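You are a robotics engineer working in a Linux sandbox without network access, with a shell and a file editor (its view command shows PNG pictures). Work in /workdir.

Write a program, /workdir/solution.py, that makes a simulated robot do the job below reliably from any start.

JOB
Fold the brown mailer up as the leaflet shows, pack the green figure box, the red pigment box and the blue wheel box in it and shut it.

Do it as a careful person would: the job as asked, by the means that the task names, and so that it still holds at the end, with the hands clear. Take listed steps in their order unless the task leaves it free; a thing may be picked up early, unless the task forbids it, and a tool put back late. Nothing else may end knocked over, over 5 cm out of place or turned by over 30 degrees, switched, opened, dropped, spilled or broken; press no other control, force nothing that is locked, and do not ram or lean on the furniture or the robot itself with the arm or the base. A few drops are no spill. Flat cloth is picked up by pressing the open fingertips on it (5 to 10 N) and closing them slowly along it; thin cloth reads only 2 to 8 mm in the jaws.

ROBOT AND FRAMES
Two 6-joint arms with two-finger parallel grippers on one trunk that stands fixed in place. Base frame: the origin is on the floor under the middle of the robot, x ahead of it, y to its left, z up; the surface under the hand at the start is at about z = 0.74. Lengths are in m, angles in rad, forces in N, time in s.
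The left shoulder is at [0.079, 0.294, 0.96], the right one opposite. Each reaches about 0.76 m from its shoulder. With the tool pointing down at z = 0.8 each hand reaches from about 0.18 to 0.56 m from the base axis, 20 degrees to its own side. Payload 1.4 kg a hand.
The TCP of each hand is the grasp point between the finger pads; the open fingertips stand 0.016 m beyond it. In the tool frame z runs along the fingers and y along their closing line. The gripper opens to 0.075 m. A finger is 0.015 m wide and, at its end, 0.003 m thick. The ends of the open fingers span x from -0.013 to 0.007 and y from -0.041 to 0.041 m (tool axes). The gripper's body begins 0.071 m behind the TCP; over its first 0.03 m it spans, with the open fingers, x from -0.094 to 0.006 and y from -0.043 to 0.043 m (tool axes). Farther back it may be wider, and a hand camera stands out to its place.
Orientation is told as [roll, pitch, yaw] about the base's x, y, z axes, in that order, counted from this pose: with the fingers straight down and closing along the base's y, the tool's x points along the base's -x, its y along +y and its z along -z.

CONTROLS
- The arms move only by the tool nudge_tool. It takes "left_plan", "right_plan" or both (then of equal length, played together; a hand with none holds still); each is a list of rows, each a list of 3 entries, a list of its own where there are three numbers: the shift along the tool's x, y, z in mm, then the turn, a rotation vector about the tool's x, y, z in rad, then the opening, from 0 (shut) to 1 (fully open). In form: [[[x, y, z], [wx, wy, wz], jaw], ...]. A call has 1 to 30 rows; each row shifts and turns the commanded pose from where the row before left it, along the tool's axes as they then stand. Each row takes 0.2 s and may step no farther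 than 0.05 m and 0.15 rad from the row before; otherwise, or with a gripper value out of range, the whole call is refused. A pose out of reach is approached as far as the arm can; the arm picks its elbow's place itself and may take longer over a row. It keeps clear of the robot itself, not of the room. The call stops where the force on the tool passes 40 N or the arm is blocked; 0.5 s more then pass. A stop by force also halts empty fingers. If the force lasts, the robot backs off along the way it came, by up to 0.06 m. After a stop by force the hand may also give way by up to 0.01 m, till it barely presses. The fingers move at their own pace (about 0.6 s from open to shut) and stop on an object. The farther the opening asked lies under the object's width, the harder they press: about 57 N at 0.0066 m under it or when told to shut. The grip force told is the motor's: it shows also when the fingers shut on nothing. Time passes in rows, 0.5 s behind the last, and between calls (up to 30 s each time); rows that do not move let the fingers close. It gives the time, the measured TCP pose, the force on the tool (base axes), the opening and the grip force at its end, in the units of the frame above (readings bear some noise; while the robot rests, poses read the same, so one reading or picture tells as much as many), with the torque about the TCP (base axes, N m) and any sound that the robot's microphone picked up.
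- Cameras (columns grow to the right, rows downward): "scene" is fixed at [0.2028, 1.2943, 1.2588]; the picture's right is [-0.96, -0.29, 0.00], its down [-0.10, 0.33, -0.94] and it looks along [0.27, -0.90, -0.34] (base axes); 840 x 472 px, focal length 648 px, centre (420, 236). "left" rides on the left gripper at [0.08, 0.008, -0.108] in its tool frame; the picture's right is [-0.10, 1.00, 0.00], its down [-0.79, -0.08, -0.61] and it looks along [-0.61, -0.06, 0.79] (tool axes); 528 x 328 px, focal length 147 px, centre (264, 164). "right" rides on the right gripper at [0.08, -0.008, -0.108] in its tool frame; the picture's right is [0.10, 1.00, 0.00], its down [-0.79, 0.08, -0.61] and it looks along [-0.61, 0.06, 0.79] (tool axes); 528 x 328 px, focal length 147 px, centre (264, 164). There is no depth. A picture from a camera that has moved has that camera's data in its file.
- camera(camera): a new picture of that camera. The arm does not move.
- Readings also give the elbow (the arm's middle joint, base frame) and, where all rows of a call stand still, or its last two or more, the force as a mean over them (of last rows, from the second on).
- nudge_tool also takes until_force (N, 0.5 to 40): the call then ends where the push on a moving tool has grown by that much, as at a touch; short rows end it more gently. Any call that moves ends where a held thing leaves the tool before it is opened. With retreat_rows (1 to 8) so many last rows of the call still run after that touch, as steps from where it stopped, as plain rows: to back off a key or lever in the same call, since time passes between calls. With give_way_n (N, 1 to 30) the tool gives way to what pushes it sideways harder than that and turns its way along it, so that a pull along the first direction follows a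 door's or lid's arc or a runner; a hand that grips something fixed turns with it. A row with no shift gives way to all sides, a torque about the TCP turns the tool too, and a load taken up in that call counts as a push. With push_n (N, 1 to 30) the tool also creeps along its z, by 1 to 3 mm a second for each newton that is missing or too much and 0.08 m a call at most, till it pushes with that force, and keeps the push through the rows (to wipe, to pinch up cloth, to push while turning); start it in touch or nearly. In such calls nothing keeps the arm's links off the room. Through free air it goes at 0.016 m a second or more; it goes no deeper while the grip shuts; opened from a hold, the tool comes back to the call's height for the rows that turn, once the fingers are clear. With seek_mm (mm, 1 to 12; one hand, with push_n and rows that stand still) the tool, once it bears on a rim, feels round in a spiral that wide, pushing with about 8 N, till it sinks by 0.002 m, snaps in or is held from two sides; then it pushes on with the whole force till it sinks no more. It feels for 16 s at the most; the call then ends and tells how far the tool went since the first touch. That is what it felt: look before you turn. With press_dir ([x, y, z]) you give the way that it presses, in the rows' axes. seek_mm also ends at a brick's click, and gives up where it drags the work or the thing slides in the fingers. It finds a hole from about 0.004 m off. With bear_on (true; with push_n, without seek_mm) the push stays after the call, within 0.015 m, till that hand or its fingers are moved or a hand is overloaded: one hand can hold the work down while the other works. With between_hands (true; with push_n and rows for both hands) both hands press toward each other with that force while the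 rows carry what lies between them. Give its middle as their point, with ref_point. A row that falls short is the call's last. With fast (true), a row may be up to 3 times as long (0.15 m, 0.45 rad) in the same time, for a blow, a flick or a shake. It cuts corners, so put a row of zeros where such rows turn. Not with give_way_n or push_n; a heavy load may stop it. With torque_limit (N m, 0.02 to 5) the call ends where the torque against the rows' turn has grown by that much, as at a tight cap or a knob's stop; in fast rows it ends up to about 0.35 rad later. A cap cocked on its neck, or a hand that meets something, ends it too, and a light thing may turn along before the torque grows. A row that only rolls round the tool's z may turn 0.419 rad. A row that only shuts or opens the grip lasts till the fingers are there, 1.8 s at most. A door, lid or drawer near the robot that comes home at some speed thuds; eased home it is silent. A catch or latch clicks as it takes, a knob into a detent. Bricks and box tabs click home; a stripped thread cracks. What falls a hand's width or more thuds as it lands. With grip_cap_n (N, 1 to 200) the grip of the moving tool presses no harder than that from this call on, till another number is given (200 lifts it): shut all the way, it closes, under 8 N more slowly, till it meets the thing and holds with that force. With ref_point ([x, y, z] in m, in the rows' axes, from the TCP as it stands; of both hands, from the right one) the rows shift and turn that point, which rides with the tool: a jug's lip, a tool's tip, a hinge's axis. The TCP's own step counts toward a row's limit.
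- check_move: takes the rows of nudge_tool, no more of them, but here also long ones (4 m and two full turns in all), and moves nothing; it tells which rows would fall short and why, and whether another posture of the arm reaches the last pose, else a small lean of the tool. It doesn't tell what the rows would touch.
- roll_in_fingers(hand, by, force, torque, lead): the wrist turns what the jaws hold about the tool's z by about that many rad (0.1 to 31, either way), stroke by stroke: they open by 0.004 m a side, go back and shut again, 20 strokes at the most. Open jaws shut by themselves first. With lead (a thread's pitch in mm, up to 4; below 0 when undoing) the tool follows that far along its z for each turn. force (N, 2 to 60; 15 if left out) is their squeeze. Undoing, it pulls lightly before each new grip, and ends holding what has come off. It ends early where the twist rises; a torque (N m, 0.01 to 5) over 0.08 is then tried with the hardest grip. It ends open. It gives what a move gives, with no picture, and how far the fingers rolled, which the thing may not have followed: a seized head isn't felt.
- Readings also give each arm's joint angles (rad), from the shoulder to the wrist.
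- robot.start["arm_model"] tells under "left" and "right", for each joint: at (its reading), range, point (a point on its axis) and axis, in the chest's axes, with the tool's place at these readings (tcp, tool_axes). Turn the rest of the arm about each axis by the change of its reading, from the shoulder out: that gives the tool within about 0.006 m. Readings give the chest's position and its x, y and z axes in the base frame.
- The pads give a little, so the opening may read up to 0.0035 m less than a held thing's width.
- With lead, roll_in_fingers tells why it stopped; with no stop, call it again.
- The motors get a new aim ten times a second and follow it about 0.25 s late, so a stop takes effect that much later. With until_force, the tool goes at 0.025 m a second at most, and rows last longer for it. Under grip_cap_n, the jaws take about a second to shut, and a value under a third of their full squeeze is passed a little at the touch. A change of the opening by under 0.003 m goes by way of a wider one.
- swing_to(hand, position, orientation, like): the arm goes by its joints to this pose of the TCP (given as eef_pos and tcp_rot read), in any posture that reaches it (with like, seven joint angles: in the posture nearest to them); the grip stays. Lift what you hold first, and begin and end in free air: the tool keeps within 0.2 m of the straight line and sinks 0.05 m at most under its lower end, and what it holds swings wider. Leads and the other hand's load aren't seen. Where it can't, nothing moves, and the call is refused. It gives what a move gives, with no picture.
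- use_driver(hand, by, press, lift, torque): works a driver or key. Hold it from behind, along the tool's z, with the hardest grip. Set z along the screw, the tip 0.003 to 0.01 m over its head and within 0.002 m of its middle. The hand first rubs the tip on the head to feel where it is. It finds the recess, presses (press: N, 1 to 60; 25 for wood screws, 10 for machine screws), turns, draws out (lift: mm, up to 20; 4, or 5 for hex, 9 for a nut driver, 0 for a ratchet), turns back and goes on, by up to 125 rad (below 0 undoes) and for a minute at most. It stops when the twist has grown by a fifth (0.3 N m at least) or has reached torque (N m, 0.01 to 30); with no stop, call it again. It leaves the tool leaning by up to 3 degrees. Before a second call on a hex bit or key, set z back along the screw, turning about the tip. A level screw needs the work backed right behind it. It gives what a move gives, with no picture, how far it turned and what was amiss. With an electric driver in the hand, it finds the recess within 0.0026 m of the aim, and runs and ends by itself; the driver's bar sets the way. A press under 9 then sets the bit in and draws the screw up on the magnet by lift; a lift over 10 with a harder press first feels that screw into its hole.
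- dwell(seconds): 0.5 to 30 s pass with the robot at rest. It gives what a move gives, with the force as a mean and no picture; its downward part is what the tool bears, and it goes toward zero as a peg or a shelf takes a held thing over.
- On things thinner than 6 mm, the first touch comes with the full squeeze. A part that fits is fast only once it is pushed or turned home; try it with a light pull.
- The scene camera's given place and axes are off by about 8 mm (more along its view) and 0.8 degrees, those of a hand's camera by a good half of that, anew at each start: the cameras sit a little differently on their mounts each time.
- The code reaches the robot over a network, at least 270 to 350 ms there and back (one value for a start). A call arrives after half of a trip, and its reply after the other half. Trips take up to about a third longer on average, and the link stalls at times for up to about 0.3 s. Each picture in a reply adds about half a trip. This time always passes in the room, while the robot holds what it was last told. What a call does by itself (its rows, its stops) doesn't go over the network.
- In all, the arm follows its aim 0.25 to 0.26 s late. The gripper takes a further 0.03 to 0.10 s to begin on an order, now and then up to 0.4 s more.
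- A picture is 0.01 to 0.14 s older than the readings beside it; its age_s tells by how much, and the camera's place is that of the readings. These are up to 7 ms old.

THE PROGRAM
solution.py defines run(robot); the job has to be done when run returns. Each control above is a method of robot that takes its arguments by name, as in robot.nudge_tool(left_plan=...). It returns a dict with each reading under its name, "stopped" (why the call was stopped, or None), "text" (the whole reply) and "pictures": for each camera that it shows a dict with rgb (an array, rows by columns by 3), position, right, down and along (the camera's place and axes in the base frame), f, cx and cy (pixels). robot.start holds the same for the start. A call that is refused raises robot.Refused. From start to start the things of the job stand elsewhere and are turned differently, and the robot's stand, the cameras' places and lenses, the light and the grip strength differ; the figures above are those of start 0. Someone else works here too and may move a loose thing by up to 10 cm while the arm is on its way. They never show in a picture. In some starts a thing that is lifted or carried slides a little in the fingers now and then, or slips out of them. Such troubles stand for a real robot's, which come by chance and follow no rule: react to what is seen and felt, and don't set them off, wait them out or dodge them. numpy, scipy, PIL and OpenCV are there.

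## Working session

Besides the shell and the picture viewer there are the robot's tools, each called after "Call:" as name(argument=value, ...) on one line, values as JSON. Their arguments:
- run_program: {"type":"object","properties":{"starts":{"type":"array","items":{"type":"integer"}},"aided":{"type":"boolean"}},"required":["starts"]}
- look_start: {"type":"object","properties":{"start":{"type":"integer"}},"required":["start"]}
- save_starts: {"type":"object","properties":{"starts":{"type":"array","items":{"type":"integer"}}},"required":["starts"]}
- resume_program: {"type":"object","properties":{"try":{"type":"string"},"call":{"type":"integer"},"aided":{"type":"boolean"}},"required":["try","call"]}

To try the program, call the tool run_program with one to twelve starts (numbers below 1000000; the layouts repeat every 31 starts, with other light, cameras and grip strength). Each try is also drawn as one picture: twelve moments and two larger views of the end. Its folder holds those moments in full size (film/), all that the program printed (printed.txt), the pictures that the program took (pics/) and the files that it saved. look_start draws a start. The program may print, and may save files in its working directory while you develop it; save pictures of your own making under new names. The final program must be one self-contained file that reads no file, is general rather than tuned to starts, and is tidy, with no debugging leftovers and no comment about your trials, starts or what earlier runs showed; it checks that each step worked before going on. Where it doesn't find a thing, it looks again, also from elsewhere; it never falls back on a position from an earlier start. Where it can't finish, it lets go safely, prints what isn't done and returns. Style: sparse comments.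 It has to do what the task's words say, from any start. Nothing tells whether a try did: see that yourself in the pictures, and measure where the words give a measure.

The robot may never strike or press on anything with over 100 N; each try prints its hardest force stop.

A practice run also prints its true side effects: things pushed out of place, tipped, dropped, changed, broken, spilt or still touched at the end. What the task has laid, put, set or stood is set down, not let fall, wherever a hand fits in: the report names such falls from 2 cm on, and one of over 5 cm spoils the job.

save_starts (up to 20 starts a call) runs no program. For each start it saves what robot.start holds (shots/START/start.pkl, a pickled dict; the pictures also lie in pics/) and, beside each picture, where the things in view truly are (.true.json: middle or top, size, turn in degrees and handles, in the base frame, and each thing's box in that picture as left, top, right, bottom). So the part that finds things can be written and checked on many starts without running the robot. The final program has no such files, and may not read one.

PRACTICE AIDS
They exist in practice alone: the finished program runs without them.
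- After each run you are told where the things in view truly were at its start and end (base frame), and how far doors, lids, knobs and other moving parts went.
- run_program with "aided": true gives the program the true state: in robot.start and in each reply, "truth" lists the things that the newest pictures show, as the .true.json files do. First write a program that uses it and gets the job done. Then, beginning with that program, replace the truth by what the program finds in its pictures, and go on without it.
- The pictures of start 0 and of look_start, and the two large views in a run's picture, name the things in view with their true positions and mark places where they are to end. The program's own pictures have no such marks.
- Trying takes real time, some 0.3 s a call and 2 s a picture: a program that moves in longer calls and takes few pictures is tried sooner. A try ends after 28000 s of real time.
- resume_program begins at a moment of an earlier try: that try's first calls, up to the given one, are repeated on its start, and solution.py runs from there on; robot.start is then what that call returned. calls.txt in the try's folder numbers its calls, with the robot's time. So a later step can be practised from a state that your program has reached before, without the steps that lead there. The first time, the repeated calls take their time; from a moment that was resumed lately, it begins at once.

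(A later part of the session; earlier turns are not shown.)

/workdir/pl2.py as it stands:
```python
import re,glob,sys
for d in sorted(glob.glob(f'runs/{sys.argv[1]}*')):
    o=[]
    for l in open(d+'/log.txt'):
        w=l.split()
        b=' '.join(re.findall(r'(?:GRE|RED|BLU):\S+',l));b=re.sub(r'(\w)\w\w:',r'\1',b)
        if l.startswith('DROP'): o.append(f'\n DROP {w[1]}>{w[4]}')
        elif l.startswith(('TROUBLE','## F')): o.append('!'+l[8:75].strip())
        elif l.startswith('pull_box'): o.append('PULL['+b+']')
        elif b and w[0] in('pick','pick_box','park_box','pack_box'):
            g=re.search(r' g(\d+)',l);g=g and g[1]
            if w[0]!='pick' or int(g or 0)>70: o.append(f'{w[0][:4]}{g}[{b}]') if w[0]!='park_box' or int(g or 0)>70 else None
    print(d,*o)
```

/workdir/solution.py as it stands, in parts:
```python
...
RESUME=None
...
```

Call:
run_program(starts=[185,196], aided=true)

```text
start 185: the program ran to its end; ended at 327 s after 147 calls; force stops 0; side effects: none; picture: runs/152_start185/film.png
truly, at the start (base frame, m): brown mailer middle [0.393, 0.214, 0.741], turned -72.0 degrees; green figure box middle [0.341, -0.248, 0.748], turned -20.0 degrees; brown mailer inside top [0.397, 0.215, 0.743], turned -72.0 degrees; red pigment box middle [0.307, -0.045, 0.748], turned 180.0 degrees; blue wheel box middle [0.535, -0.087, 0.748], turned -172.0 degrees; brown mailer front wall middle [0.3, 0.185, 0.741], turned to 0.0 degrees (shut 90.0, open 0.0); brown mailer right front ear middle [0.34, 0.063, 0.741], turned to -0.0 degrees (shut 90.0, open 0.0); brown mailer left front ear middle [0.262, 0.306, 0.741], turned to -0.0 degrees (shut 90.0, open 0.0); brown mailer right outer wall middle [0.435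, 0.081, 0.741], turned to 0.0 degrees (shut 90.0, open 0.0); brown mailer left outer wall middle [0.35, 0.348, 0.741], turned to 0.0 degrees (shut 90.0, open 0.0); brown mailer back wall middle [0.487, 0.244, 0.741], turned to -0.0 degrees (shut 90.0, open 0.0); brown mailer right wall top middle [0.448, 0.043, 0.741], turned to 0.0 degrees (shut 90.0, open 0.0); brown mailer left wall top middle [0.338, 0.386, 0.741], turned to 0.0 degrees (shut 90.0, open 0.0); brown mailer right back ear middle [0.524, 0.122, 0.741], turned to 0.0 degrees (shut 90.0, open 0.0); brown mailer left back ear middle [0.446, 0.365, 0.741], turned to 0.0 degrees (shut 90.0, open 0.0); brown mailer right inner wall middle [0.46, 0.005, 0.741], turned to 0.0 degrees (shut 90.0, open 0.0)
truly, at the end (base frame, m): brown mailer middle [0.393, 0.214, 0.741], turned -72.0 degrees; green figure box middle [0.313, -0.332, 0.748], turned -2.0 degrees; brown mailer inside top [0.397, 0.215, 0.743], turned -72.0 degrees; red pigment box middle [0.428, -0.316, 0.748], turned 173.0 degrees; blue wheel box middle [0.518, -0.317, 0.748], turned 173.0 degrees; brown mailer right inner wall middle [0.46, 0.005, 0.741], turned to 0.0 degrees (shut 90.0, open 0.0); brown mailer left outer wall middle [0.35, 0.348, 0.741], turned to 0.0 degrees (shut 90.0, open 0.0); brown mailer left front ear middle [0.262, 0.306, 0.741], turned to -0.0 degrees (shut 90.0, open 0.0); brown mailer left wall top middle [0.338, 0.386, 0.741], turned to 0.0 degrees (shut 90.0, open 0.0); brown mailer left inner wall middle [0.326, 0.423, 0.741], turned to 0.0 degrees (shut 90.0, open 0.0); brown mailer right wall top middle [0.448, 0.043, 0.741], turned to 0.0 degrees (shut 90.0, open 0.0); brown mailer left back ear middle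 [0.446, 0.365, 0.741], turned to 0.0 degrees (shut 90.0, open 0.0); brown mailer front wall middle [0.3, 0.185, 0.741], turned to 0.0 degrees (shut 90.0, open 0.0); brown mailer back wall middle [0.487, 0.244, 0.741], turned to -0.0 degrees (shut 90.0, open 0.0); brown mailer right outer wall middle [0.435, 0.081, 0.741], turned to 0.0 degrees (shut 90.0, open 0.0); brown mailer right front ear middle [0.34, 0.063, 0.741], turned to -0.0 degrees (shut 90.0, open 0.0)
truly, parts that move: brown mailer front wall turns from 90 (shut) to 0 (open) degrees: 0 at the start, 0 to 0 on the way, 0 at the end; brown mailer right front ear turns from 90 (shut) to 0 (open) degrees: -0 at the start, -0 to -0 on the way, -0 at the end; brown mailer left front ear turns from 90 (shut) to 0 (open) degrees: -0 at the start, -0 to -0 on the way, -0 at the end; brown mailer right outer wall turns from 90 (shut) to 0 (open) degrees: 0 at the start, 0 to 0 on the way, 0 at the end; brown mailer left outer wall turns from 90 (shut) to 0 (open) degrees: 0 at the start, 0 to 0 on the way, 0 at the end; brown mailer back wall turns from 90 (shut) to 0 (open) degrees: -0 at the start, -0 to -0 on the way, -0 at the end; brown mailer right wall top turns from 90 (shut) to 0 (open) degrees: 0 at the start, 0 to 0 on the way, 0 at the end; brown mailer left wall top turns from 90 (shut) to 0 (open) degrees: 0 at the start, 0 to 0 on the way, 0 at the end

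start 196: the program ran to its end; ended at 177 s after 82 calls; force stops 0; side effects: blue wheel box was let fall 3 cm into its place; picture: runs/152_start196/film.png
truly, at the start (base frame, m): brown mailer middle [0.473, 0.234, 0.741], turned -80.0 degrees; green figure box middle [0.379, -0.176, 0.748], turned -177.0 degrees; brown mailer inside top [0.477, 0.235, 0.743], turned -80.0 degrees; red pigment box middle [0.505, -0.17, 0.748], turned -105.0 degrees; blue wheel box middle [0.611, -0.107, 0.748], turned 31.0 degrees; brown mailer front wall middle [0.377, 0.217, 0.741], turned to 0.0 degrees (shut 90.0, open 0.0); brown mailer right front ear middle [0.4, 0.092, 0.741], turned to -0.0 degrees (shut 90.0, open 0.0); brown mailer left front ear middle [0.356, 0.343, 0.741], turned to -0.0 degrees (shut 90.0, open 0.0); brown mailer right outer wall middle [0.497, 0.096, 0.741], turned to 0.0 degrees (shut 90.0, open 0.0); brown mailer right wall top middle [0.504, 0.057, 0.741], turned to 0.0 degrees (shut 90.0, open 0.0); brown mailer left outer wall middle [0.449, 0.372, 0.741], turned to 0.0 degrees (shut 90.0, open 0.0); brown mailer right inner wall middle [0.511, 0.018, 0.741], turned to 0.0 degrees (shut 90.0, open 0.0); brown mailer back wall middle [0.57, 0.251, 0.741], turned to -0.0 degrees (shut 90.0, open 0.0); brown mailer left wall top middle [0.442, 0.411, 0.741], turned to 0.0 degrees (shut 90.0, open 0.0); brown mailer right back ear middle [0.59, 0.125, 0.741], turned to 0.0 degrees (shut 90.0, open 0.0); brown mailer left back ear middle [0.546, 0.377, 0.741], turned to 0.0 degrees (shut 90.0, open 0.0)
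truly, at the end (base frame, m): brown mailer middle [0.473, 0.234, 0.741], turned -80.0 degrees; green figure box middle [0.349, -0.33, 0.748], turned 179.0 degrees; brown mailer inside top [0.477, 0.235, 0.743], turned -80.0 degrees; red pigment box middle [0.455, -0.332, 0.748], turned 178.0 degrees; blue wheel box middle [0.479, -0.311, 0.764], turned -24.0 degrees; brown mailer left front ear middle [0.356, 0.343, 0.741], turned to -0.0 degrees (shut 90.0, open 0.0); brown mailer front wall middle [0.377, 0.217, 0.741], turned to 0.0 degrees (shut 90.0, open 0.0); brown mailer left outer wall middle [0.449, 0.372, 0.741], turned to 0.0 degrees (shut 90.0, open 0.0); brown mailer left wall top middle [0.442, 0.411, 0.741], turned to 0.0 degrees (shut 90.0, open 0.0); brown mailer left inner wall middle [0.435, 0.45, 0.741], turned to 0.0 degrees (shut 90.0, open 0.0); brown mailer left back ear middle [0.546, 0.377, 0.741], turned to 0.0 degrees (shut 90.0, open 0.0); brown mailer back wall middle [0.57, 0.251, 0.741], turned to -0.0 degrees (shut 90.0, open 0.0); brown mailer right front ear middle [0.4, 0.092, 0.741], turned to -0.0 degrees (shut 90.0, open 0.0); brown mailer right inner wall middle [0.511, 0.018, 0.741], turned to 0.0 degrees (shut 90.0, open 0.0); brown mailer right wall top middle [0.504, 0.057, 0.741], turned to 0.0 degrees (shut 90.0, open 0.0); brown mailer right outer wall middle [0.497, 0.096, 0.741], turned to 0.0 degrees (shut 90.0, open 0.0)
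truly, parts that move: brown mailer front wall turns from 90 (shut) to 0 (open) degrees: 0 at the start, 0 to 0 on the way, 0 at the end; brown mailer right front ear turns from 90 (shut) to 0 (open) degrees: -0 at the start, -0 to -0 on the way, -0 at the end; brown mailer left front ear turns from 90 (shut) to 0 (open) degrees: -0 at the start, -0 to -0 on the way, -0 at the end; brown mailer right outer wall turns from 90 (shut) to 0 (open) degrees: 0 at the start, 0 to 0 on the way, 0 at the end; brown mailer right wall top turns from 90 (shut) to 0 (open) degrees: 0 at the start, 0 to 0 on the way, 0 at the end; brown mailer left outer wall turns from 90 (shut) to 0 (open) degrees: 0 at the start, 0 to 0 on the way, 0 at the end; brown mailer right inner wall turns from 90 (shut) to 0 (open) degrees: 0 at the start, 0 to 0 on the way, 0 at the end; brown mailer back wall turns from 90 (shut) to 0 (open) degrees: -0 at the start, -0 to -0 on the way, -0 at the end
```

```bash
cd /workdir && python pl2.py 152_ ; ./final && grep -c "RESUME\|pickle" solution.py; python -m pyflakes solution.py 2>&1 | head; wc -l solution.py; cp solution.py bak/solution_153.py; cp -r src bak/src_153
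```

```text
runs/152_start185 
 DROP green>red pick75[G277,-45,764,-2,0] PULL[G277,-84,767,2,90] PULL[] 
 DROP red>green pick75[R294,-331,764,173,0] park75[R426,-321,748,180,0] 
 DROP blue>red pick75[B444,-317,764,172,0] park75[B518,-317,748,173,0]
runs/152_start196 
 DROP green>red pick75[G503,-174,764,-110,0] park75[G349,-330,748,179,0] 
 DROP blue>red pick75[B481,-310,764,-26,0]
0
python3.13: No module named pyflakes
1795 solution.py
```

Call:
run_program(starts=[201,204,205,206,207,208,209,210,211,212,214,244])

```text
start 201: the program ran to its end; ended at 1270 s after 537 calls; force stops 0; side effects: none; picture: runs/153_start201/film.png
truly, at the start (base frame, m): brown mailer middle [0.331, 0.085, 0.741], turned -91.0 degrees; green figure box middle [0.295, -0.243, 0.748], turned 88.0 degrees; brown mailer inside top [0.335, 0.085, 0.743], turned -91.0 degrees; red pigment box middle [0.463, -0.302, 0.748], turned 167.0 degrees; blue wheel box middle [0.529, -0.156, 0.748], turned 33.0 degrees; brown mailer front wall middle [0.233, 0.088, 0.741], turned to 0.0 degrees (shut 90.0, open 0.0); brown mailer right front ear middle [0.231, -0.04, 0.741], turned to -0.0 degrees (shut 90.0, open 0.0); brown mailer right inner wall middle [0.326, -0.134, 0.741], turned to 0.0 degrees (shut 90.0, open 0.0); brown mailer right outer wall middle [0.328, -0.055, 0.741], turned to 0.0 degrees (shut 90.0, open 0.0); brown mailer right wall top middle [0.327, -0.094, 0.741], turned to 0.0 degrees (shut 90.0, open 0.0); brown mailer back wall middle [0.429, 0.083, 0.741], turned to -0.0 degrees (shut 90.0, open 0.0); brown mailer left front ear middle [0.237, 0.215, 0.741], turned to -0.0 degrees (shut 90.0, open 0.0); brown mailer left outer wall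 middle [0.334, 0.225, 0.741], turned to 0.0 degrees (shut 90.0, open 0.0); brown mailer right back ear middle [0.425, -0.045, 0.741], turned to 0.0 degrees (shut 90.0, open 0.0); brown mailer left wall top middle [0.335, 0.265, 0.741], turned to 0.0 degrees (shut 90.0, open 0.0); brown mailer left back ear middle [0.431, 0.211, 0.741], turned to 0.0 degrees (shut 90.0, open 0.0)
truly, at the end (base frame, m): brown mailer right wall top middle [0.418, -0.103, 0.815], turned to 88.9 degrees (shut 90.0, open 0.0); brown mailer right outer wall middle [0.418, -0.106, 0.778], turned to 89.6 degrees (shut 90.0, open 0.0); brown mailer right inner wall middle [0.418, -0.099, 0.779], turned to 90.5 degrees (shut 90.0, open 0.0); brown mailer left wall top middle [0.419, 0.098, 0.815], turned to 81.8 degrees (shut 90.0, open 0.0); brown mailer left outer wall middle [0.419, 0.101, 0.778], turned to 89.7 degrees (shut 90.0, open 0.0); brown mailer lid middle [0.419, -0.002, 0.812], turned to 91.1 degrees (shut 90.0, open 0.0); brown mailer left lid wing middle [0.42, 0.09, 0.785], turned to 89.2 degrees (shut 90.0, open 0.0); brown mailer left inner wall middle [0.419, 0.094, 0.779], turned to 97.6 degrees (shut 90.0, open 0.0); brown mailer front wall middle [0.357, -0.002, 0.778], turned to 89.3 degrees (shut 90.0, open 0.0)
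truly, parts that move: brown mailer front wall turns from 90 (shut) to 0 (open) degrees: 0 at the start, -0.2 to 93.6 on the way, 89.3 at the end; brown mailer right front ear turns from 90 (shut) to 0 (open) degrees: -0 at the start, -0 to 169 on the way, 89.5 at the end; brown mailer right inner wall turns from 90 (shut) to 0 (open) degrees: 0 at the start, 0 to 106.9 on the way, 90.5 at the end; brown mailer right outer wall turns from 90 (shut) to 0 (open) degrees: 0 at the start, -0.5 to 89.9 on the way, 89.6 at the end; brown mailer right wall top turns from 90 (shut) to 0 (open) degrees: 0 at the start, 0 to 97.4 on the way, 88.9 at the end; brown mailer back wall turns from 90 (shut) to 0 (open) degrees: -0 at the start, -0 to 147.8 on the way, 91 at the end; brown mailer left front ear turns from 90 (shut) to 0 (open) degrees: -0 at the start, -0 to 167.6 on the way, 89.6 at the end; brown mailer left outer wall turns from 90 (shut) to 0 (open) degrees: 0 at the start, -0.1 to 90.3 on the way, 89.7 at the end
The mailer is folded, packed and shut.

start 204: the program ran to its end; ended at 1148 s after 493 calls; force stops 0; side effects: none; picture: runs/153_start204/film.png
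truly, at the start (base frame, m): brown mailer middle [0.407, 0.125, 0.741], turned -76.0 degrees; green figure box middle [0.35, -0.336, 0.748], turned 32.0 degrees; brown mailer inside top [0.41, 0.126, 0.743], turned -76.0 degrees; red pigment box middle [0.553, -0.177, 0.748], turned 48.0 degrees; blue wheel box middle [0.476, -0.298, 0.748], turned -15.0 degrees; brown mailer front wall middle [0.312, 0.102, 0.741], turned to 0.0 degrees (shut 90.0, open 0.0); brown mailer right front ear middle [0.343, -0.022, 0.741], turned to -0.0 degrees (shut 90.0, open 0.0); brown mailer right outer wall middle [0.44, -0.011, 0.741], turned to 0.0 degrees (shut 90.0, open 0.0); brown mailer left front ear middle [0.282, 0.226, 0.741], turned to -0.0 degrees (shut 90.0, open 0.0); brown mailer right wall top middle [0.449, -0.05, 0.741], turned to 0.0 degrees (shut 90.0, open 0.0); brown mailer left outer wall middle [0.373, 0.261, 0.741], turned to 0.0 degrees (shut 90.0, open 0.0); brown mailer back wall middle [0.502, 0.148, 0.741], turned to -0.0 degrees (shut 90.0, open 0.0); brown mailer right back ear middle [0.531, 0.024, 0.741], turned to 0.0 degrees (shut 90.0, open 0.0); brown mailer right inner wall middle [0.459, -0.088, 0.741], turned to 0.0 degrees (shut 90.0, open 0.0); brown mailer left wall top middle [0.364, 0.3, 0.741], turned to 0.0 degrees (shut 90.0, open 0.0); brown mailer left back ear middle [0.47, 0.272, 0.741], turned to 0.0 degrees (shut 90.0, open 0.0)
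truly, at the end (base frame, m): brown mailer right wall top middle [0.417, -0.105, 0.815], turned to 89.0 degrees (shut 90.0, open 0.0); brown mailer right outer wall middle [0.417, -0.109, 0.778], turned to 89.6 degrees (shut 90.0, open 0.0); brown mailer right lid wing middle [0.418, -0.097, 0.785], turned to 89.2 degrees (shut 90.0, open 0.0); brown mailer right inner wall middle [0.417, -0.101, 0.779], turned to 90.4 degrees (shut 90.0, open 0.0); brown mailer left wall top middle [0.417, 0.095, 0.815], turned to 88.2 degrees (shut 90.0, open 0.0); brown mailer lid middle [0.417, -0.005, 0.812], turned to 91.1 degrees (shut 90.0, open 0.0); brown mailer left outer wall middle [0.417, 0.099, 0.778], turned to 89.6 degrees (shut 90.0, open 0.0); brown mailer left lid wing middle [0.418, 0.087, 0.785], turned to 89.2 degrees (shut 90.0, open 0.0); brown mailer left inner wall middle [0.417, 0.091, 0.779], turned to 91.3 degrees (shut 90.0, open 0.0); brown mailer front wall middle [0.355, -0.005, 0.778], turned to 89.3 degrees (shut 90.0, open 0.0); brown mailer tuck flap middle [0.358, -0.005, 0.777], turned to 88.5 degrees (shut 90.0, open 0.0)
truly, parts that move: brown mailer front wall turns from 90 (shut) to 0 (open) degrees: 0 at the start, 0 to 93.2 on the way, 89.3 at the end; brown mailer right front ear turns from 90 (shut) to 0 (open) degrees: -0 at the start, -0 to 168.3 on the way, 89.5 at the end; brown mailer right outer wall turns from 90 (shut) to 0 (open) degrees: 0 at the start, 0 to 89.9 on the way, 89.6 at the end; brown mailer left front ear turns from 90 (shut) to 0 (open) degrees: -0 at the start, -0 to 167.8 on the way, 89.5 at the end; brown mailer right wall top turns from 90 (shut) to 0 (open) degrees: 0 at the start, 0 to 98 on the way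, 89 at the end; brown mailer left outer wall turns from 90 (shut) to 0 (open) degrees: 0 at the start, -0.1 to 90.1 on the way, 89.6 at the end; brown mailer back wall turns from 90 (shut) to 0 (open) degrees: -0 at the start, -0 to 147.2 on the way, 91 at the end; brown mailer right back ear turns from 90 (shut) to 0 (open) degrees: 0 at the start, -25.6 to 89.6 on the way, 89.6 at the end
The mailer is folded, packed and shut.

start 205: the program ran to its end; ended at 1214 s after 506 calls; force stops 0; side effects: none; picture: runs/153_start205/film.png
truly, at the start (base frame, m): brown mailer middle [0.36, 0.139, 0.741], turned -102.0 degrees; green figure box middle [0.52, -0.138, 0.748], turned 83.0 degrees; brown mailer inside top [0.364, 0.138, 0.743], turned -102.0 degrees; red pigment box middle [0.424, -0.199, 0.748], turned -90.0 degrees; blue wheel box middle [0.563, -0.333, 0.748], turned 3.0 degrees; brown mailer front wall middle [0.265, 0.159, 0.741], turned to 0.0 degrees (shut 90.0, open 0.0); brown mailer right front ear middle [0.239, 0.034, 0.741], turned to -0.0 degrees (shut 90.0, open 0.0); brown mailer right outer wall middle [0.332, 0.002, 0.741], turned to 0.0 degrees (shut 90.0, open 0.0); brown mailer back wall middle [0.456, 0.119, 0.741], turned to -0.0 degrees (shut 90.0, open 0.0); brown mailer left front ear middle [0.292, 0.284, 0.741], turned to -0.0 degrees (shut 90.0, open 0.0); brown mailer left outer wall middle [0.389, 0.276, 0.741], turned to 0.0 degrees (shut 90.0, open 0.0); brown mailer right wall top middle [0.323, -0.037, 0.741], turned to 0.0 degrees (shut 90.0, open 0.0); brown mailer right inner wall middle [0.315, -0.075, 0.741], turned to 0.0 degrees (shut 90.0, open 0.0); brown mailer right back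 ear middle [0.429, -0.005, 0.741], turned to 0.0 degrees (shut 90.0, open 0.0); brown mailer left wall top middle [0.397, 0.315, 0.741], turned to 0.0 degrees (shut 90.0, open 0.0); brown mailer left back ear middle [0.481, 0.244, 0.741], turned to 0.0 degrees (shut 90.0, open 0.0)
truly, at the end (base frame, m): brown mailer right wall top middle [0.428, -0.105, 0.815], turned to 88.9 degrees (shut 90.0, open 0.0); brown mailer right outer wall middle [0.428, -0.108, 0.778], turned to 89.6 degrees (shut 90.0, open 0.0); brown mailer right lid wing middle [0.43, -0.097, 0.785], turned to 89.2 degrees (shut 90.0, open 0.0); brown mailer right inner wall middle [0.428, -0.101, 0.779], turned to 90.6 degrees (shut 90.0, open 0.0); brown mailer left wall top middle [0.431, 0.096, 0.815], turned to 87.3 degrees (shut 90.0, open 0.0); brown mailer left outer wall middle [0.431, 0.099, 0.778], turned to 89.6 degrees (shut 90.0, open 0.0); brown mailer left lid wing middle [0.432, 0.088, 0.785], turned to 89.2 degrees (shut 90.0, open 0.0); brown mailer lid middle [0.43, -0.005, 0.812], turned to 91.1 degrees (shut 90.0, open 0.0); brown mailer left inner wall middle [0.431, 0.092, 0.779], turned to 92.1 degrees (shut 90.0, open 0.0); brown mailer front wall middle [0.368, -0.004, 0.778], turned to 89.3 degrees (shut 90.0, open 0.0); brown mailer tuck flap middle [0.371, -0.004, 0.777], turned to 88.5 degrees (shut 90.0, open 0.0)
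truly, parts that move: brown mailer front wall turns from 90 (shut) to 0 (open) degrees: 0 at the start, 0 to 93.7 on the way, 89.3 at the end; brown mailer right front ear turns from 90 (shut) to 0 (open) degrees: -0 at the start, -0 to 167.7 on the way, 89.6 at the end; brown mailer right outer wall turns from 90 (shut) to 0 (open) degrees: 0 at the start, 0 to 90.3 on the way, 89.6 at the end; brown mailer back wall turns from 90 (shut) to 0 (open) degrees: -0 at the start, -0 to 148.1 on the way, 91 at the end; brown mailer left front ear turns from 90 (shut) to 0 (open) degrees: -0 at the start, -0 to 166.5 on the way, 89.5 at the end; brown mailer left outer wall turns from 90 (shut) to 0 (open) degrees: 0 at the start, -0.2 to 90.4 on the way, 89.6 at the end; brown mailer right wall top turns from 90 (shut) to 0 (open) degrees: 0 at the start, 0 to 98.6 on the way, 88.9 at the end; brown mailer right inner wall turns from 90 (shut) to 0 (open) degrees: 0 at the start, 0 to 107.9 on the way, 90.6 at the end
The mailer is folded, packed and shut.

start 206: the program ran to its end; ended at 1304 s after 530 calls; force stops 0; side effects: none; picture: runs/153_start206/film.png
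truly, at the start (base frame, m): brown mailer middle [0.358, 0.223, 0.741], turned -98.0 degrees; green figure box middle [0.555, -0.284, 0.748], turned 132.0 degrees; brown mailer inside top [0.362, 0.223, 0.743], turned -98.0 degrees; red pigment box middle [0.691, -0.257, 0.748], turned 48.0 degrees; blue wheel box middle [0.301, -0.092, 0.748], turned -89.0 degrees; brown mailer right front ear middle [0.245, 0.11, 0.741], turned to -0.0 degrees (shut 90.0, open 0.0); brown mailer right outer wall middle [0.339, 0.084, 0.741], turned to 0.0 degrees (shut 90.0, open 0.0); brown mailer front wall middle [0.261, 0.237, 0.741], turned to 0.0 degrees (shut 90.0, open 0.0); brown mailer right wall top middle [0.334, 0.045, 0.741], turned to 0.0 degrees (shut 90.0, open 0.0); brown mailer right inner wall middle [0.328, 0.006, 0.741], turned to 0.0 degrees (shut 90.0, open 0.0); brown mailer right back ear middle [0.436, 0.083, 0.741], turned to 0.0 degrees (shut 90.0, open 0.0); brown mailer back wall middle [0.455, 0.21, 0.741], turned to -0.0 degrees (shut 90.0, open 0.0); brown mailer left front ear middle [0.28, 0.363, 0.741], turned to -0.0 degrees (shut 90.0, open 0.0); brown mailer left outer wall middle [0.377, 0.362, 0.741], turned to 0.0 degrees (shut 90.0, open 0.0); brown mailer right lid wing middle [0.535, 0.078, 0.741], turned to 0.0 degrees (shut 90.0, open 0.0); brown mailer lid middle [0.551, 0.196, 0.741], turned to -0.0 degrees (shut 90.0, open 0.0)
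truly, at the end (base frame, m): brown mailer right wall top middle [0.424, -0.101, 0.815], turned to 89.1 degrees (shut 90.0, open 0.0); brown mailer right outer wall middle [0.424, -0.104, 0.778], turned to 89.6 degrees (shut 90.0, open 0.0); brown mailer right inner wall middle [0.424, -0.097, 0.779], turned to 90.4 degrees (shut 90.0, open 0.0); brown mailer left wall top middle [0.422, 0.099, 0.815], turned to 86.7 degrees (shut 90.0, open 0.0); brown mailer lid middle [0.423, -0.001, 0.812], turned to 91.0 degrees (shut 90.0, open 0.0); brown mailer left outer wall middle [0.422, 0.103, 0.778], turned to 89.6 degrees (shut 90.0, open 0.0); brown mailer left lid wing middle [0.423, 0.092, 0.785], turned to 89.2 degrees (shut 90.0, open 0.0); brown mailer left inner wall middle [0.422, 0.096, 0.779], turned to 92.7 degrees (shut 90.0, open 0.0); brown mailer front wall middle [0.361, -0.002, 0.778], turned to 89.3 degrees (shut 90.0, open 0.0); brown mailer tuck flap middle [0.364, -0.002, 0.777], turned to 88.7 degrees (shut 90.0, open 0.0)
truly, parts that move: brown mailer right front ear turns from 90 (shut) to 0 (open) degrees: -0 at the start, -0 to 166.6 on the way, 89.6 at the end; brown mailer right outer wall turns from 90 (shut) to 0 (open) degrees: 0 at the start, 0 to 90.3 on the way, 89.6 at the end; brown mailer front wall turns from 90 (shut) to 0 (open) degrees: 0 at the start, 0 to 93.7 on the way, 89.3 at the end; brown mailer right wall top turns from 90 (shut) to 0 (open) degrees: 0 at the start, 0 to 98.8 on the way, 89.1 at the end; brown mailer right inner wall turns from 90 (shut) to 0 (open) degrees: 0 at the start, 0 to 109.5 on the way, 90.4 at the end; brown mailer right back ear turns from 90 (shut) to 0 (open) degrees: 0 at the start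, -28 to 90 on the way, 89.6 at the end; brown mailer back wall turns from 90 (shut) to 0 (open) degrees: -0 at the start, -0.1 to 148.1 on the way, 91 at the end; brown mailer left front ear turns from 90 (shut) to 0 (open) degrees: -0 at the start, -0 to 170.1 on the way, 89.6 at the end
The mailer is folded, packed and shut.

start 207: the program ran to its end; ended at 1246 s after 538 calls; force stops 0; side effects: none; picture: runs/153_start207/film.png
truly, at the start (base frame, m): brown mailer middle [0.433, 0.253, 0.741], turned -86.0 degrees; green figure box middle [0.36, -0.09, 0.748], turned -18.0 degrees; brown mailer inside top [0.437, 0.253, 0.743], turned -86.0 degrees; red pigment box middle [0.724, -0.081, 0.748], turned 67.0 degrees; blue wheel box middle [0.598, -0.004, 0.748], turned -85.0 degrees; brown mailer front wall middle [0.335, 0.246, 0.741], turned to 0.0 degrees (shut 90.0, open 0.0); brown mailer left front ear middle [0.327, 0.373, 0.741], turned to -0.0 degrees (shut 90.0, open 0.0); brown mailer right front ear middle [0.346, 0.118, 0.741], turned to -0.0 degrees (shut 90.0, open 0.0); brown mailer right inner wall middle [0.449, 0.034, 0.741], turned to 0.0 degrees (shut 90.0, open 0.0); brown mailer left outer wall middle [0.423, 0.392, 0.741], turned to 0.0 degrees (shut 90.0, open 0.0); brown mailer right wall top middle [0.446, 0.073, 0.741], turned to 0.0 degrees (shut 90.0, open 0.0); brown mailer right outer wall middle [0.443, 0.113, 0.741], turned to 0.0 degrees (shut 90.0, open 0.0); brown mailer left wall top middle [0.42, 0.432, 0.741], turned to 0.0 degrees (shut 90.0, open 0.0); brown mailer back wall middle [0.531, 0.26, 0.741], turned to -0.0 degrees (shut 90.0, open 0.0); brown mailer left inner wall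 middle [0.417, 0.471, 0.741], turned to 0.0 degrees (shut 90.0, open 0.0); brown mailer left back ear middle [0.52, 0.387, 0.741], turned to 0.0 degrees (shut 90.0, open 0.0)
truly, at the end (base frame, m): brown mailer right wall top middle [0.421, -0.1, 0.815], turned to 86.6 degrees (shut 90.0, open 0.0); brown mailer right outer wall middle [0.421, -0.104, 0.778], turned to 89.6 degrees (shut 90.0, open 0.0); brown mailer right inner wall middle [0.421, -0.096, 0.779], turned to 92.8 degrees (shut 90.0, open 0.0); brown mailer left wall top middle [0.415, 0.1, 0.815], turned to 85.8 degrees (shut 90.0, open 0.0); brown mailer left outer wall middle [0.415, 0.103, 0.778], turned to 89.6 degrees (shut 90.0, open 0.0); brown mailer left lid wing middle [0.416, 0.092, 0.785], turned to 89.2 degrees (shut 90.0, open 0.0); brown mailer lid middle [0.418, 0.0, 0.812], turned to 91.1 degrees (shut 90.0, open 0.0); brown mailer left inner wall middle [0.415, 0.096, 0.779], turned to 93.6 degrees (shut 90.0, open 0.0); brown mailer front wall middle [0.356, -0.002, 0.778], turned to 89.3 degrees (shut 90.0, open 0.0)
truly, parts that move: brown mailer front wall turns from 90 (shut) to 0 (open) degrees: 0 at the start, -0.1 to 93.5 on the way, 89.3 at the end; brown mailer left front ear turns from 90 (shut) to 0 (open) degrees: -0 at the start, -0 to 169.3 on the way, 89.6 at the end; brown mailer right front ear turns from 90 (shut) to 0 (open) degrees: -0 at the start, -0 to 166.8 on the way, 89.6 at the end; brown mailer right inner wall turns from 90 (shut) to 0 (open) degrees: 0 at the start, 0 to 109.6 on the way, 92.8 at the end; brown mailer left outer wall turns from 90 (shut) to 0 (open) degrees: 0 at the start, -0.1 to 90.2 on the way, 89.6 at the end; brown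 mailer right wall top turns from 90 (shut) to 0 (open) degrees: 0 at the start, -0.1 to 97.5 on the way, 86.6 at the end; brown mailer right outer wall turns from 90 (shut) to 0 (open) degrees: 0 at the start, 0 to 90 on the way, 89.6 at the end; brown mailer left wall top turns from 90 (shut) to 0 (open) degrees: 0 at the start, -0.3 to 88.6 on the way, 85.8 at the end
The mailer is folded, packed and shut.

start 208: the program ran to its end; ended at 1269 s after 544 calls; force stops 0; side effects: none; picture: runs/153_start208/film.png
truly, at the start (base frame, m): brown mailer middle [0.312, 0.254, 0.741], turned -76.0 degrees; green figure box middle [0.289, -0.174, 0.748], turned -166.0 degrees; brown mailer inside top [0.316, 0.255, 0.743], turned -76.0 degrees; red pigment box middle [0.491, -0.006, 0.748], turned -97.0 degrees; blue wheel box middle [0.471, -0.116, 0.748], turned 28.0 degrees; brown mailer front wall middle [0.217, 0.23, 0.741], turned to 0.0 degrees (shut 90.0, open 0.0); brown mailer right front ear middle [0.25, 0.106, 0.741], turned to -0.0 degrees (shut 90.0, open 0.0); brown mailer right outer wall middle [0.347, 0.118, 0.741], turned to 0.0 degrees (shut 90.0, open 0.0); brown mailer right wall top middle [0.357, 0.08, 0.741], turned to 0.0 degrees (shut 90.0, open 0.0); brown mailer back wall middle [0.407, 0.278, 0.741], turned to -0.0 degrees (shut 90.0, open 0.0); brown mailer right back ear middle [0.437, 0.154, 0.741], turned to 0.0 degrees (shut 90.0, open 0.0); brown mailer left front ear middle [0.186, 0.353, 0.741], turned to -0.0 degrees (shut 90.0, open 0.0); brown mailer right inner wall middle [0.366, 0.042, 0.741], turned to 0.0 degrees (shut 90.0, open 0.0); brown mailer left outer wall middle [0.277, 0.389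, 0.741], turned to 0.0 degrees (shut 90.0, open 0.0); brown mailer left back ear middle [0.373, 0.402, 0.741], turned to 0.0 degrees (shut 90.0, open 0.0); brown mailer left wall top middle [0.267, 0.428, 0.741], turned to 0.0 degrees (shut 90.0, open 0.0)
truly, at the end (base frame, m): brown mailer right wall top middle [0.422, -0.11, 0.815], turned to 89.7 degrees (shut 90.0, open 0.0); brown mailer right outer wall middle [0.422, -0.113, 0.778], turned to 89.6 degrees (shut 90.0, open 0.0); brown mailer right inner wall middle [0.422, -0.106, 0.779], turned to 89.7 degrees (shut 90.0, open 0.0); brown mailer left wall top middle [0.426, 0.091, 0.815], turned to 82.0 degrees (shut 90.0, open 0.0); brown mailer lid middle [0.424, -0.009, 0.812], turned to 91.3 degrees (shut 90.0, open 0.0); brown mailer left outer wall middle [0.426, 0.094, 0.778], turned to 89.7 degrees (shut 90.0, open 0.0); brown mailer left lid wing middle [0.427, 0.083, 0.785], turned to 89.2 degrees (shut 90.0, open 0.0); brown mailer left inner wall middle [0.425, 0.087, 0.779], turned to 97.4 degrees (shut 90.0, open 0.0); brown mailer front wall middle [0.362, -0.008, 0.778], turned to 89.5 degrees (shut 90.0, open 0.0)
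truly, parts that move: brown mailer front wall turns from 90 (shut) to 0 (open) degrees: 0 at the start, 0 to 94 on the way, 89.5 at the end; brown mailer right front ear turns from 90 (shut) to 0 (open) degrees: -0 at the start, -0 to 168.7 on the way, 89.6 at the end; brown mailer right outer wall turns from 90 (shut) to 0 (open) degrees: 0 at the start, 0 to 90.2 on the way, 89.6 at the end; brown mailer right wall top turns from 90 (shut) to 0 (open) degrees: 0 at the start, -0.2 to 98.1 on the way, 89.7 at the end; brown mailer back wall turns from 90 (shut) to 0 (open) degrees: -0 at the start, -0.1 to 148.1 on the way, 90.9 at the end; brown mailer right back ear turns from 90 (shut) to 0 (open) degrees: 0 at the start, -28 to 95.3 on the way, 89.6 at the end; brown mailer left front ear turns from 90 (shut) to 0 (open) degrees: -0 at the start, -0 to 167.7 on the way, 89.6 at the end; brown mailer right inner wall turns from 90 (shut) to 0 (open) degrees: 0 at the start, 0 to 105.3 on the way, 89.7 at the end
The mailer is folded, packed and shut.

start 209: the program ran to its end; ended at 1332 s after 549 calls; force stops 0; side effects: none; picture: runs/153_start209/film.png
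truly, at the start (base frame, m): brown mailer middle [0.464, 0.271, 0.741], turned -92.0 degrees; green figure box middle [0.59, -0.211, 0.748], turned 144.0 degrees; brown mailer inside top [0.468, 0.271, 0.743], turned -92.0 degrees; red pigment box middle [0.468, -0.083, 0.748], turned -7.0 degrees; blue wheel box middle [0.719, -0.093, 0.748], turned -29.0 degrees; brown mailer right front ear middle [0.362, 0.147, 0.741], turned to -0.0 degrees (shut 90.0, open 0.0); brown mailer front wall middle [0.366, 0.275, 0.741], turned to 0.0 degrees (shut 90.0, open 0.0); brown mailer right outer wall middle [0.459, 0.131, 0.741], turned to 0.0 degrees (shut 90.0, open 0.0); brown mailer right wall top middle [0.457, 0.091, 0.741], turned to 0.0 degrees (shut 90.0, open 0.0); brown mailer right inner wall middle [0.456, 0.052, 0.741], turned to 0.0 degrees (shut 90.0, open 0.0); brown mailer left front ear middle [0.372, 0.402, 0.741], turned to -0.0 degrees (shut 90.0, open 0.0); brown mailer right back ear middle [0.556, 0.14, 0.741], turned to 0.0 degrees (shut 90.0, open 0.0); brown mailer back wall middle [0.562, 0.267, 0.741], turned to -0.0 degrees (shut 90.0, open 0.0); brown mailer left outer wall middle [0.469, 0.411, 0.741], turned to 0.0 degrees (shut 90.0, open 0.0); brown mailer left wall top middle [0.47, 0.451, 0.741], turned to 0.0 degrees (shut 90.0, open 0.0); brown mailer left back ear middle [0.565, 0.395, 0.741], turned to 0.0 degrees (shut 90.0, open 0.0)
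truly, at the end (base frame, m): brown mailer right wall top middle [0.418, -0.109, 0.815], turned to 89.0 degrees (shut 90.0, open 0.0); brown mailer right outer wall middle [0.418, -0.113, 0.778], turned to 89.6 degrees (shut 90.0, open 0.0); brown mailer right inner wall middle [0.418, -0.106, 0.779], turned to 90.4 degrees (shut 90.0, open 0.0); brown mailer left wall top middle [0.426, 0.091, 0.815], turned to 87.1 degrees (shut 90.0, open 0.0); brown mailer left outer wall middle [0.426, 0.094, 0.778], turned to 89.6 degrees (shut 90.0, open 0.0); brown mailer lid middle [0.422, -0.009, 0.812], turned to 91.1 degrees (shut 90.0, open 0.0); brown mailer left lid wing middle [0.427, 0.083, 0.785], turned to 89.2 degrees (shut 90.0, open 0.0); brown mailer left inner wall middle [0.426, 0.087, 0.779], turned to 92.3 degrees (shut 90.0, open 0.0); brown mailer front wall middle [0.36, -0.007, 0.778], turned to 89.3 degrees (shut 90.0, open 0.0)
truly, parts that move: brown mailer right front ear turns from 90 (shut) to 0 (open) degrees: -0 at the start, -0 to 167.1 on the way, 89.6 at the end; brown mailer front wall turns from 90 (shut) to 0 (open) degrees: 0 at the start, 0 to 93.8 on the way, 89.3 at the end; brown mailer right outer wall turns from 90 (shut) to 0 (open) degrees: 0 at the start, 0 to 90.3 on the way, 89.6 at the end; brown mailer right wall top turns from 90 (shut) to 0 (open) degrees: 0 at the start, -0.2 to 98.9 on the way, 89 at the end; brown mailer right inner wall turns from 90 (shut) to 0 (open) degrees: 0 at the start, 0 to 110.1 on the way, 90.4 at the end; brown mailer left front ear turns from 90 (shut) to 0 (open) degrees: -0 at the start, -0 to 165.9 on the way, 89.5 at the end; brown mailer right back ear turns from 90 (shut) to 0 (open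) degrees: 0 at the start, -26.7 to 89.8 on the way, 89.6 at the end; brown mailer back wall turns from 90 (shut) to 0 (open) degrees: -0 at the start, -0.1 to 147.6 on the way, 91 at the end
Could not slide the mailer into reach: stopped in row 3 (right hand): the arm was blocked (hand on something outside); the commanded pose is now the measured one
The mailer is folded, packed and shut.

start 210: the program ran to its end; ended at 1257 s after 524 calls; force stops 0; side effects: none; picture: runs/153_start210/film.png
truly, at the start (base frame, m): brown mailer middle [0.441, 0.189, 0.741], turned -103.0 degrees; green figure box middle [0.339, -0.196, 0.748], turned -14.0 degrees; brown mailer inside top [0.445, 0.188, 0.743], turned -103.0 degrees; red pigment box middle [0.528, -0.259, 0.748], turned -118.0 degrees; blue wheel box middle [0.561, -0.109, 0.748], turned 110.0 degrees; brown mailer right inner wall middle [0.393, -0.025, 0.741], turned to 0.0 degrees (shut 90.0, open 0.0); brown mailer right front ear middle [0.319, 0.085, 0.741], turned to -0.0 degrees (shut 90.0, open 0.0); brown mailer front wall middle [0.345, 0.21, 0.741], turned to 0.0 degrees (shut 90.0, open 0.0); brown mailer right wall top middle [0.402, 0.013, 0.741], turned to 0.0 degrees (shut 90.0, open 0.0); brown mailer right outer wall middle [0.411, 0.052, 0.741], turned to 0.0 degrees (shut 90.0, open 0.0); brown mailer left front ear middle [0.374, 0.334, 0.741], turned to -0.0 degrees (shut 90.0, open 0.0); brown mailer right back ear middle [0.508, 0.043, 0.741], turned to 0.0 degrees (shut 90.0, open 0.0); brown mailer back wall middle [0.537, 0.168, 0.741], turned to -0.0 degrees (shut 90.0, open 0.0); brown mailer left outer wall middle [0.471, 0.326, 0.741], turned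 to 0.0 degrees (shut 90.0, open 0.0); brown mailer right lid wing middle [0.605, 0.03, 0.741], turned to 0.0 degrees (shut 90.0, open 0.0); brown mailer left wall top middle [0.48, 0.365, 0.741], turned to 0.0 degrees (shut 90.0, open 0.0)
truly, at the end (base frame, m): brown mailer right wall top middle [0.426, -0.093, 0.815], turned to 86.4 degrees (shut 90.0, open 0.0); brown mailer right outer wall middle [0.426, -0.096, 0.778], turned to 89.6 degrees (shut 90.0, open 0.0); brown mailer right inner wall middle [0.426, -0.089, 0.779], turned to 93.0 degrees (shut 90.0, open 0.0); brown mailer left wall top middle [0.427, 0.107, 0.815], turned to 82.7 degrees (shut 90.0, open 0.0); brown mailer lid middle [0.429, 0.007, 0.812], turned to 92.3 degrees (shut 90.0, open 0.0); brown mailer left outer wall middle [0.427, 0.111, 0.778], turned to 89.7 degrees (shut 90.0, open 0.0); brown mailer left lid wing middle [0.43, 0.099, 0.785], turned to 89.2 degrees (shut 90.0, open 0.0); brown mailer left inner wall middle [0.427, 0.103, 0.779], turned to 96.7 degrees (shut 90.0, open 0.0); brown mailer front wall middle [0.366, 0.007, 0.778], turned to 90.6 degrees (shut 90.0, open 0.0)
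truly, parts that move: brown mailer right inner wall turns from 90 (shut) to 0 (open) degrees: 0 at the start, 0 to 110.7 on the way, 93 at the end; brown mailer right front ear turns from 90 (shut) to 0 (open) degrees: -0 at the start, -0 to 167.9 on the way, 89.6 at the end; brown mailer front wall turns from 90 (shut) to 0 (open) degrees: 0 at the start, -0.2 to 93.6 on the way, 90.6 at the end; brown mailer right wall top turns from 90 (shut) to 0 (open) degrees: 0 at the start, 0 to 88.2 on the way, 86.4 at the end; brown mailer right outer wall turns from 90 (shut) to 0 (open) degrees: 0 at the start, -0.1 to 90.2 on the way, 89.6 at the end; brown mailer left front ear turns from 90 (shut) to 0 (open) degrees: -0 at the start, -0 to 166.9 on the way, 89.6 at the end; brown mailer right back ear turns from 90 (shut) to 0 (open) degrees: 0 at the start, -28.3 to 89.8 on the way, 89.6 at the end; brown mailer back wall turns from 90 (shut) to 0 (open) degrees: -0 at the start, -0.1 to 148.3 on the way, 89.9 at the end
The mailer is folded, packed and shut.

start 211: the program ran to its end; ended at 1306 s after 548 calls; force stops 0; side effects: none; picture: runs/153_start211/film.png
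truly, at the start (base frame, m): brown mailer middle [0.322, 0.229, 0.741], turned -81.0 degrees; green figure box middle [0.294, -0.288, 0.748], turned -105.0 degrees; brown mailer inside top [0.326, 0.229, 0.743], turned -81.0 degrees; red pigment box middle [0.38, -0.129, 0.748], turned -90.0 degrees; blue wheel box middle [0.543, -0.213, 0.748], turned 150.0 degrees; brown mailer right outer wall middle [0.344, 0.09, 0.741], turned to 0.0 degrees (shut 90.0, open 0.0); brown mailer right front ear middle [0.247, 0.088, 0.741], turned to -0.0 degrees (shut 90.0, open 0.0); brown mailer front wall middle [0.226, 0.214, 0.741], turned to 0.0 degrees (shut 90.0, open 0.0); brown mailer right wall top middle [0.35, 0.051, 0.741], turned to 0.0 degrees (shut 90.0, open 0.0); brown mailer right back ear middle [0.438, 0.118, 0.741], turned to 0.0 degrees (shut 90.0, open 0.0); brown mailer back wall middle [0.419, 0.244, 0.741], turned to -0.0 degrees (shut 90.0, open 0.0); brown mailer right inner wall middle [0.356, 0.012, 0.741], turned to 0.0 degrees (shut 90.0, open 0.0); brown mailer left front ear middle [0.207, 0.34, 0.741], turned to -0.0 degrees (shut 90.0, open 0.0); brown mailer left outer wall middle [0.301, 0.367, 0.741], turned to 0.0 degrees (shut 90.0, open 0.0); brown mailer right lid wing middle [0.533, 0.141, 0.741], turned to 0.0 degrees (shut 90.0, open 0.0); brown mailer left back ear middle [0.398, 0.37, 0.741], turned to 0.0 degrees (shut 90.0, open 0.0)
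truly, at the end (base frame, m): brown mailer right wall top middle [0.423, -0.094, 0.815], turned to 84.5 degrees (shut 90.0, open 0.0); brown mailer right outer wall middle [0.423, -0.097, 0.778], turned to 89.7 degrees (shut 90.0, open 0.0); brown mailer right inner wall middle [0.423, -0.09, 0.779], turned to 94.9 degrees (shut 90.0, open 0.0); brown mailer left wall top middle [0.426, 0.107, 0.815], turned to 84.7 degrees (shut 90.0, open 0.0); brown mailer lid middle [0.426, 0.006, 0.812], turned to 91.8 degrees (shut 90.0, open 0.0); brown mailer left outer wall middle [0.426, 0.11, 0.778], turned to 89.6 degrees (shut 90.0, open 0.0); brown mailer left lid wing middle [0.428, 0.099, 0.785], turned to 89.2 degrees (shut 90.0, open 0.0); brown mailer left inner wall middle [0.426, 0.103, 0.779], turned to 94.7 degrees (shut 90.0, open 0.0); brown mailer front wall middle [0.363, 0.007, 0.778], turned to 90.1 degrees (shut 90.0, open 0.0)
truly, parts that move: brown mailer right outer wall turns from 90 (shut) to 0 (open) degrees: 0 at the start, 0 to 90 on the way, 89.7 at the end; brown mailer right front ear turns from 90 (shut) to 0 (open) degrees: -0 at the start, -0 to 165.2 on the way, 89.6 at the end; brown mailer front wall turns from 90 (shut) to 0 (open) degrees: 0 at the start, 0 to 94.4 on the way, 90.1 at the end; brown mailer right wall top turns from 90 (shut) to 0 (open) degrees: 0 at the start, 0 to 86 on the way, 84.5 at the end; brown mailer right back ear turns from 90 (shut) to 0 (open) degrees: 0 at the start, -27.7 to 89.6 on the way, 89.6 at the end; brown mailer back wall turns from 90 (shut) to 0 (open) degrees: -0 at the start, -0.1 to 147.9 on the way, 90.3 at the end; brown mailer right inner wall turns from 90 (shut) to 0 (open) degrees: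 0 at the start, -0.1 to 108.8 on the way, 94.9 at the end; brown mailer left front ear turns from 90 (shut) to 0 (open) degrees: -0 at the start, -0 to 164.4 on the way, 89.6 at the end
Could not move the boxes aside: an arm fell short
The mailer is folded, packed and shut.

start 212: the program ran to its end; ended at 1237 s after 528 calls; force stops 0; side effects: none; picture: runs/153_start212/film.png
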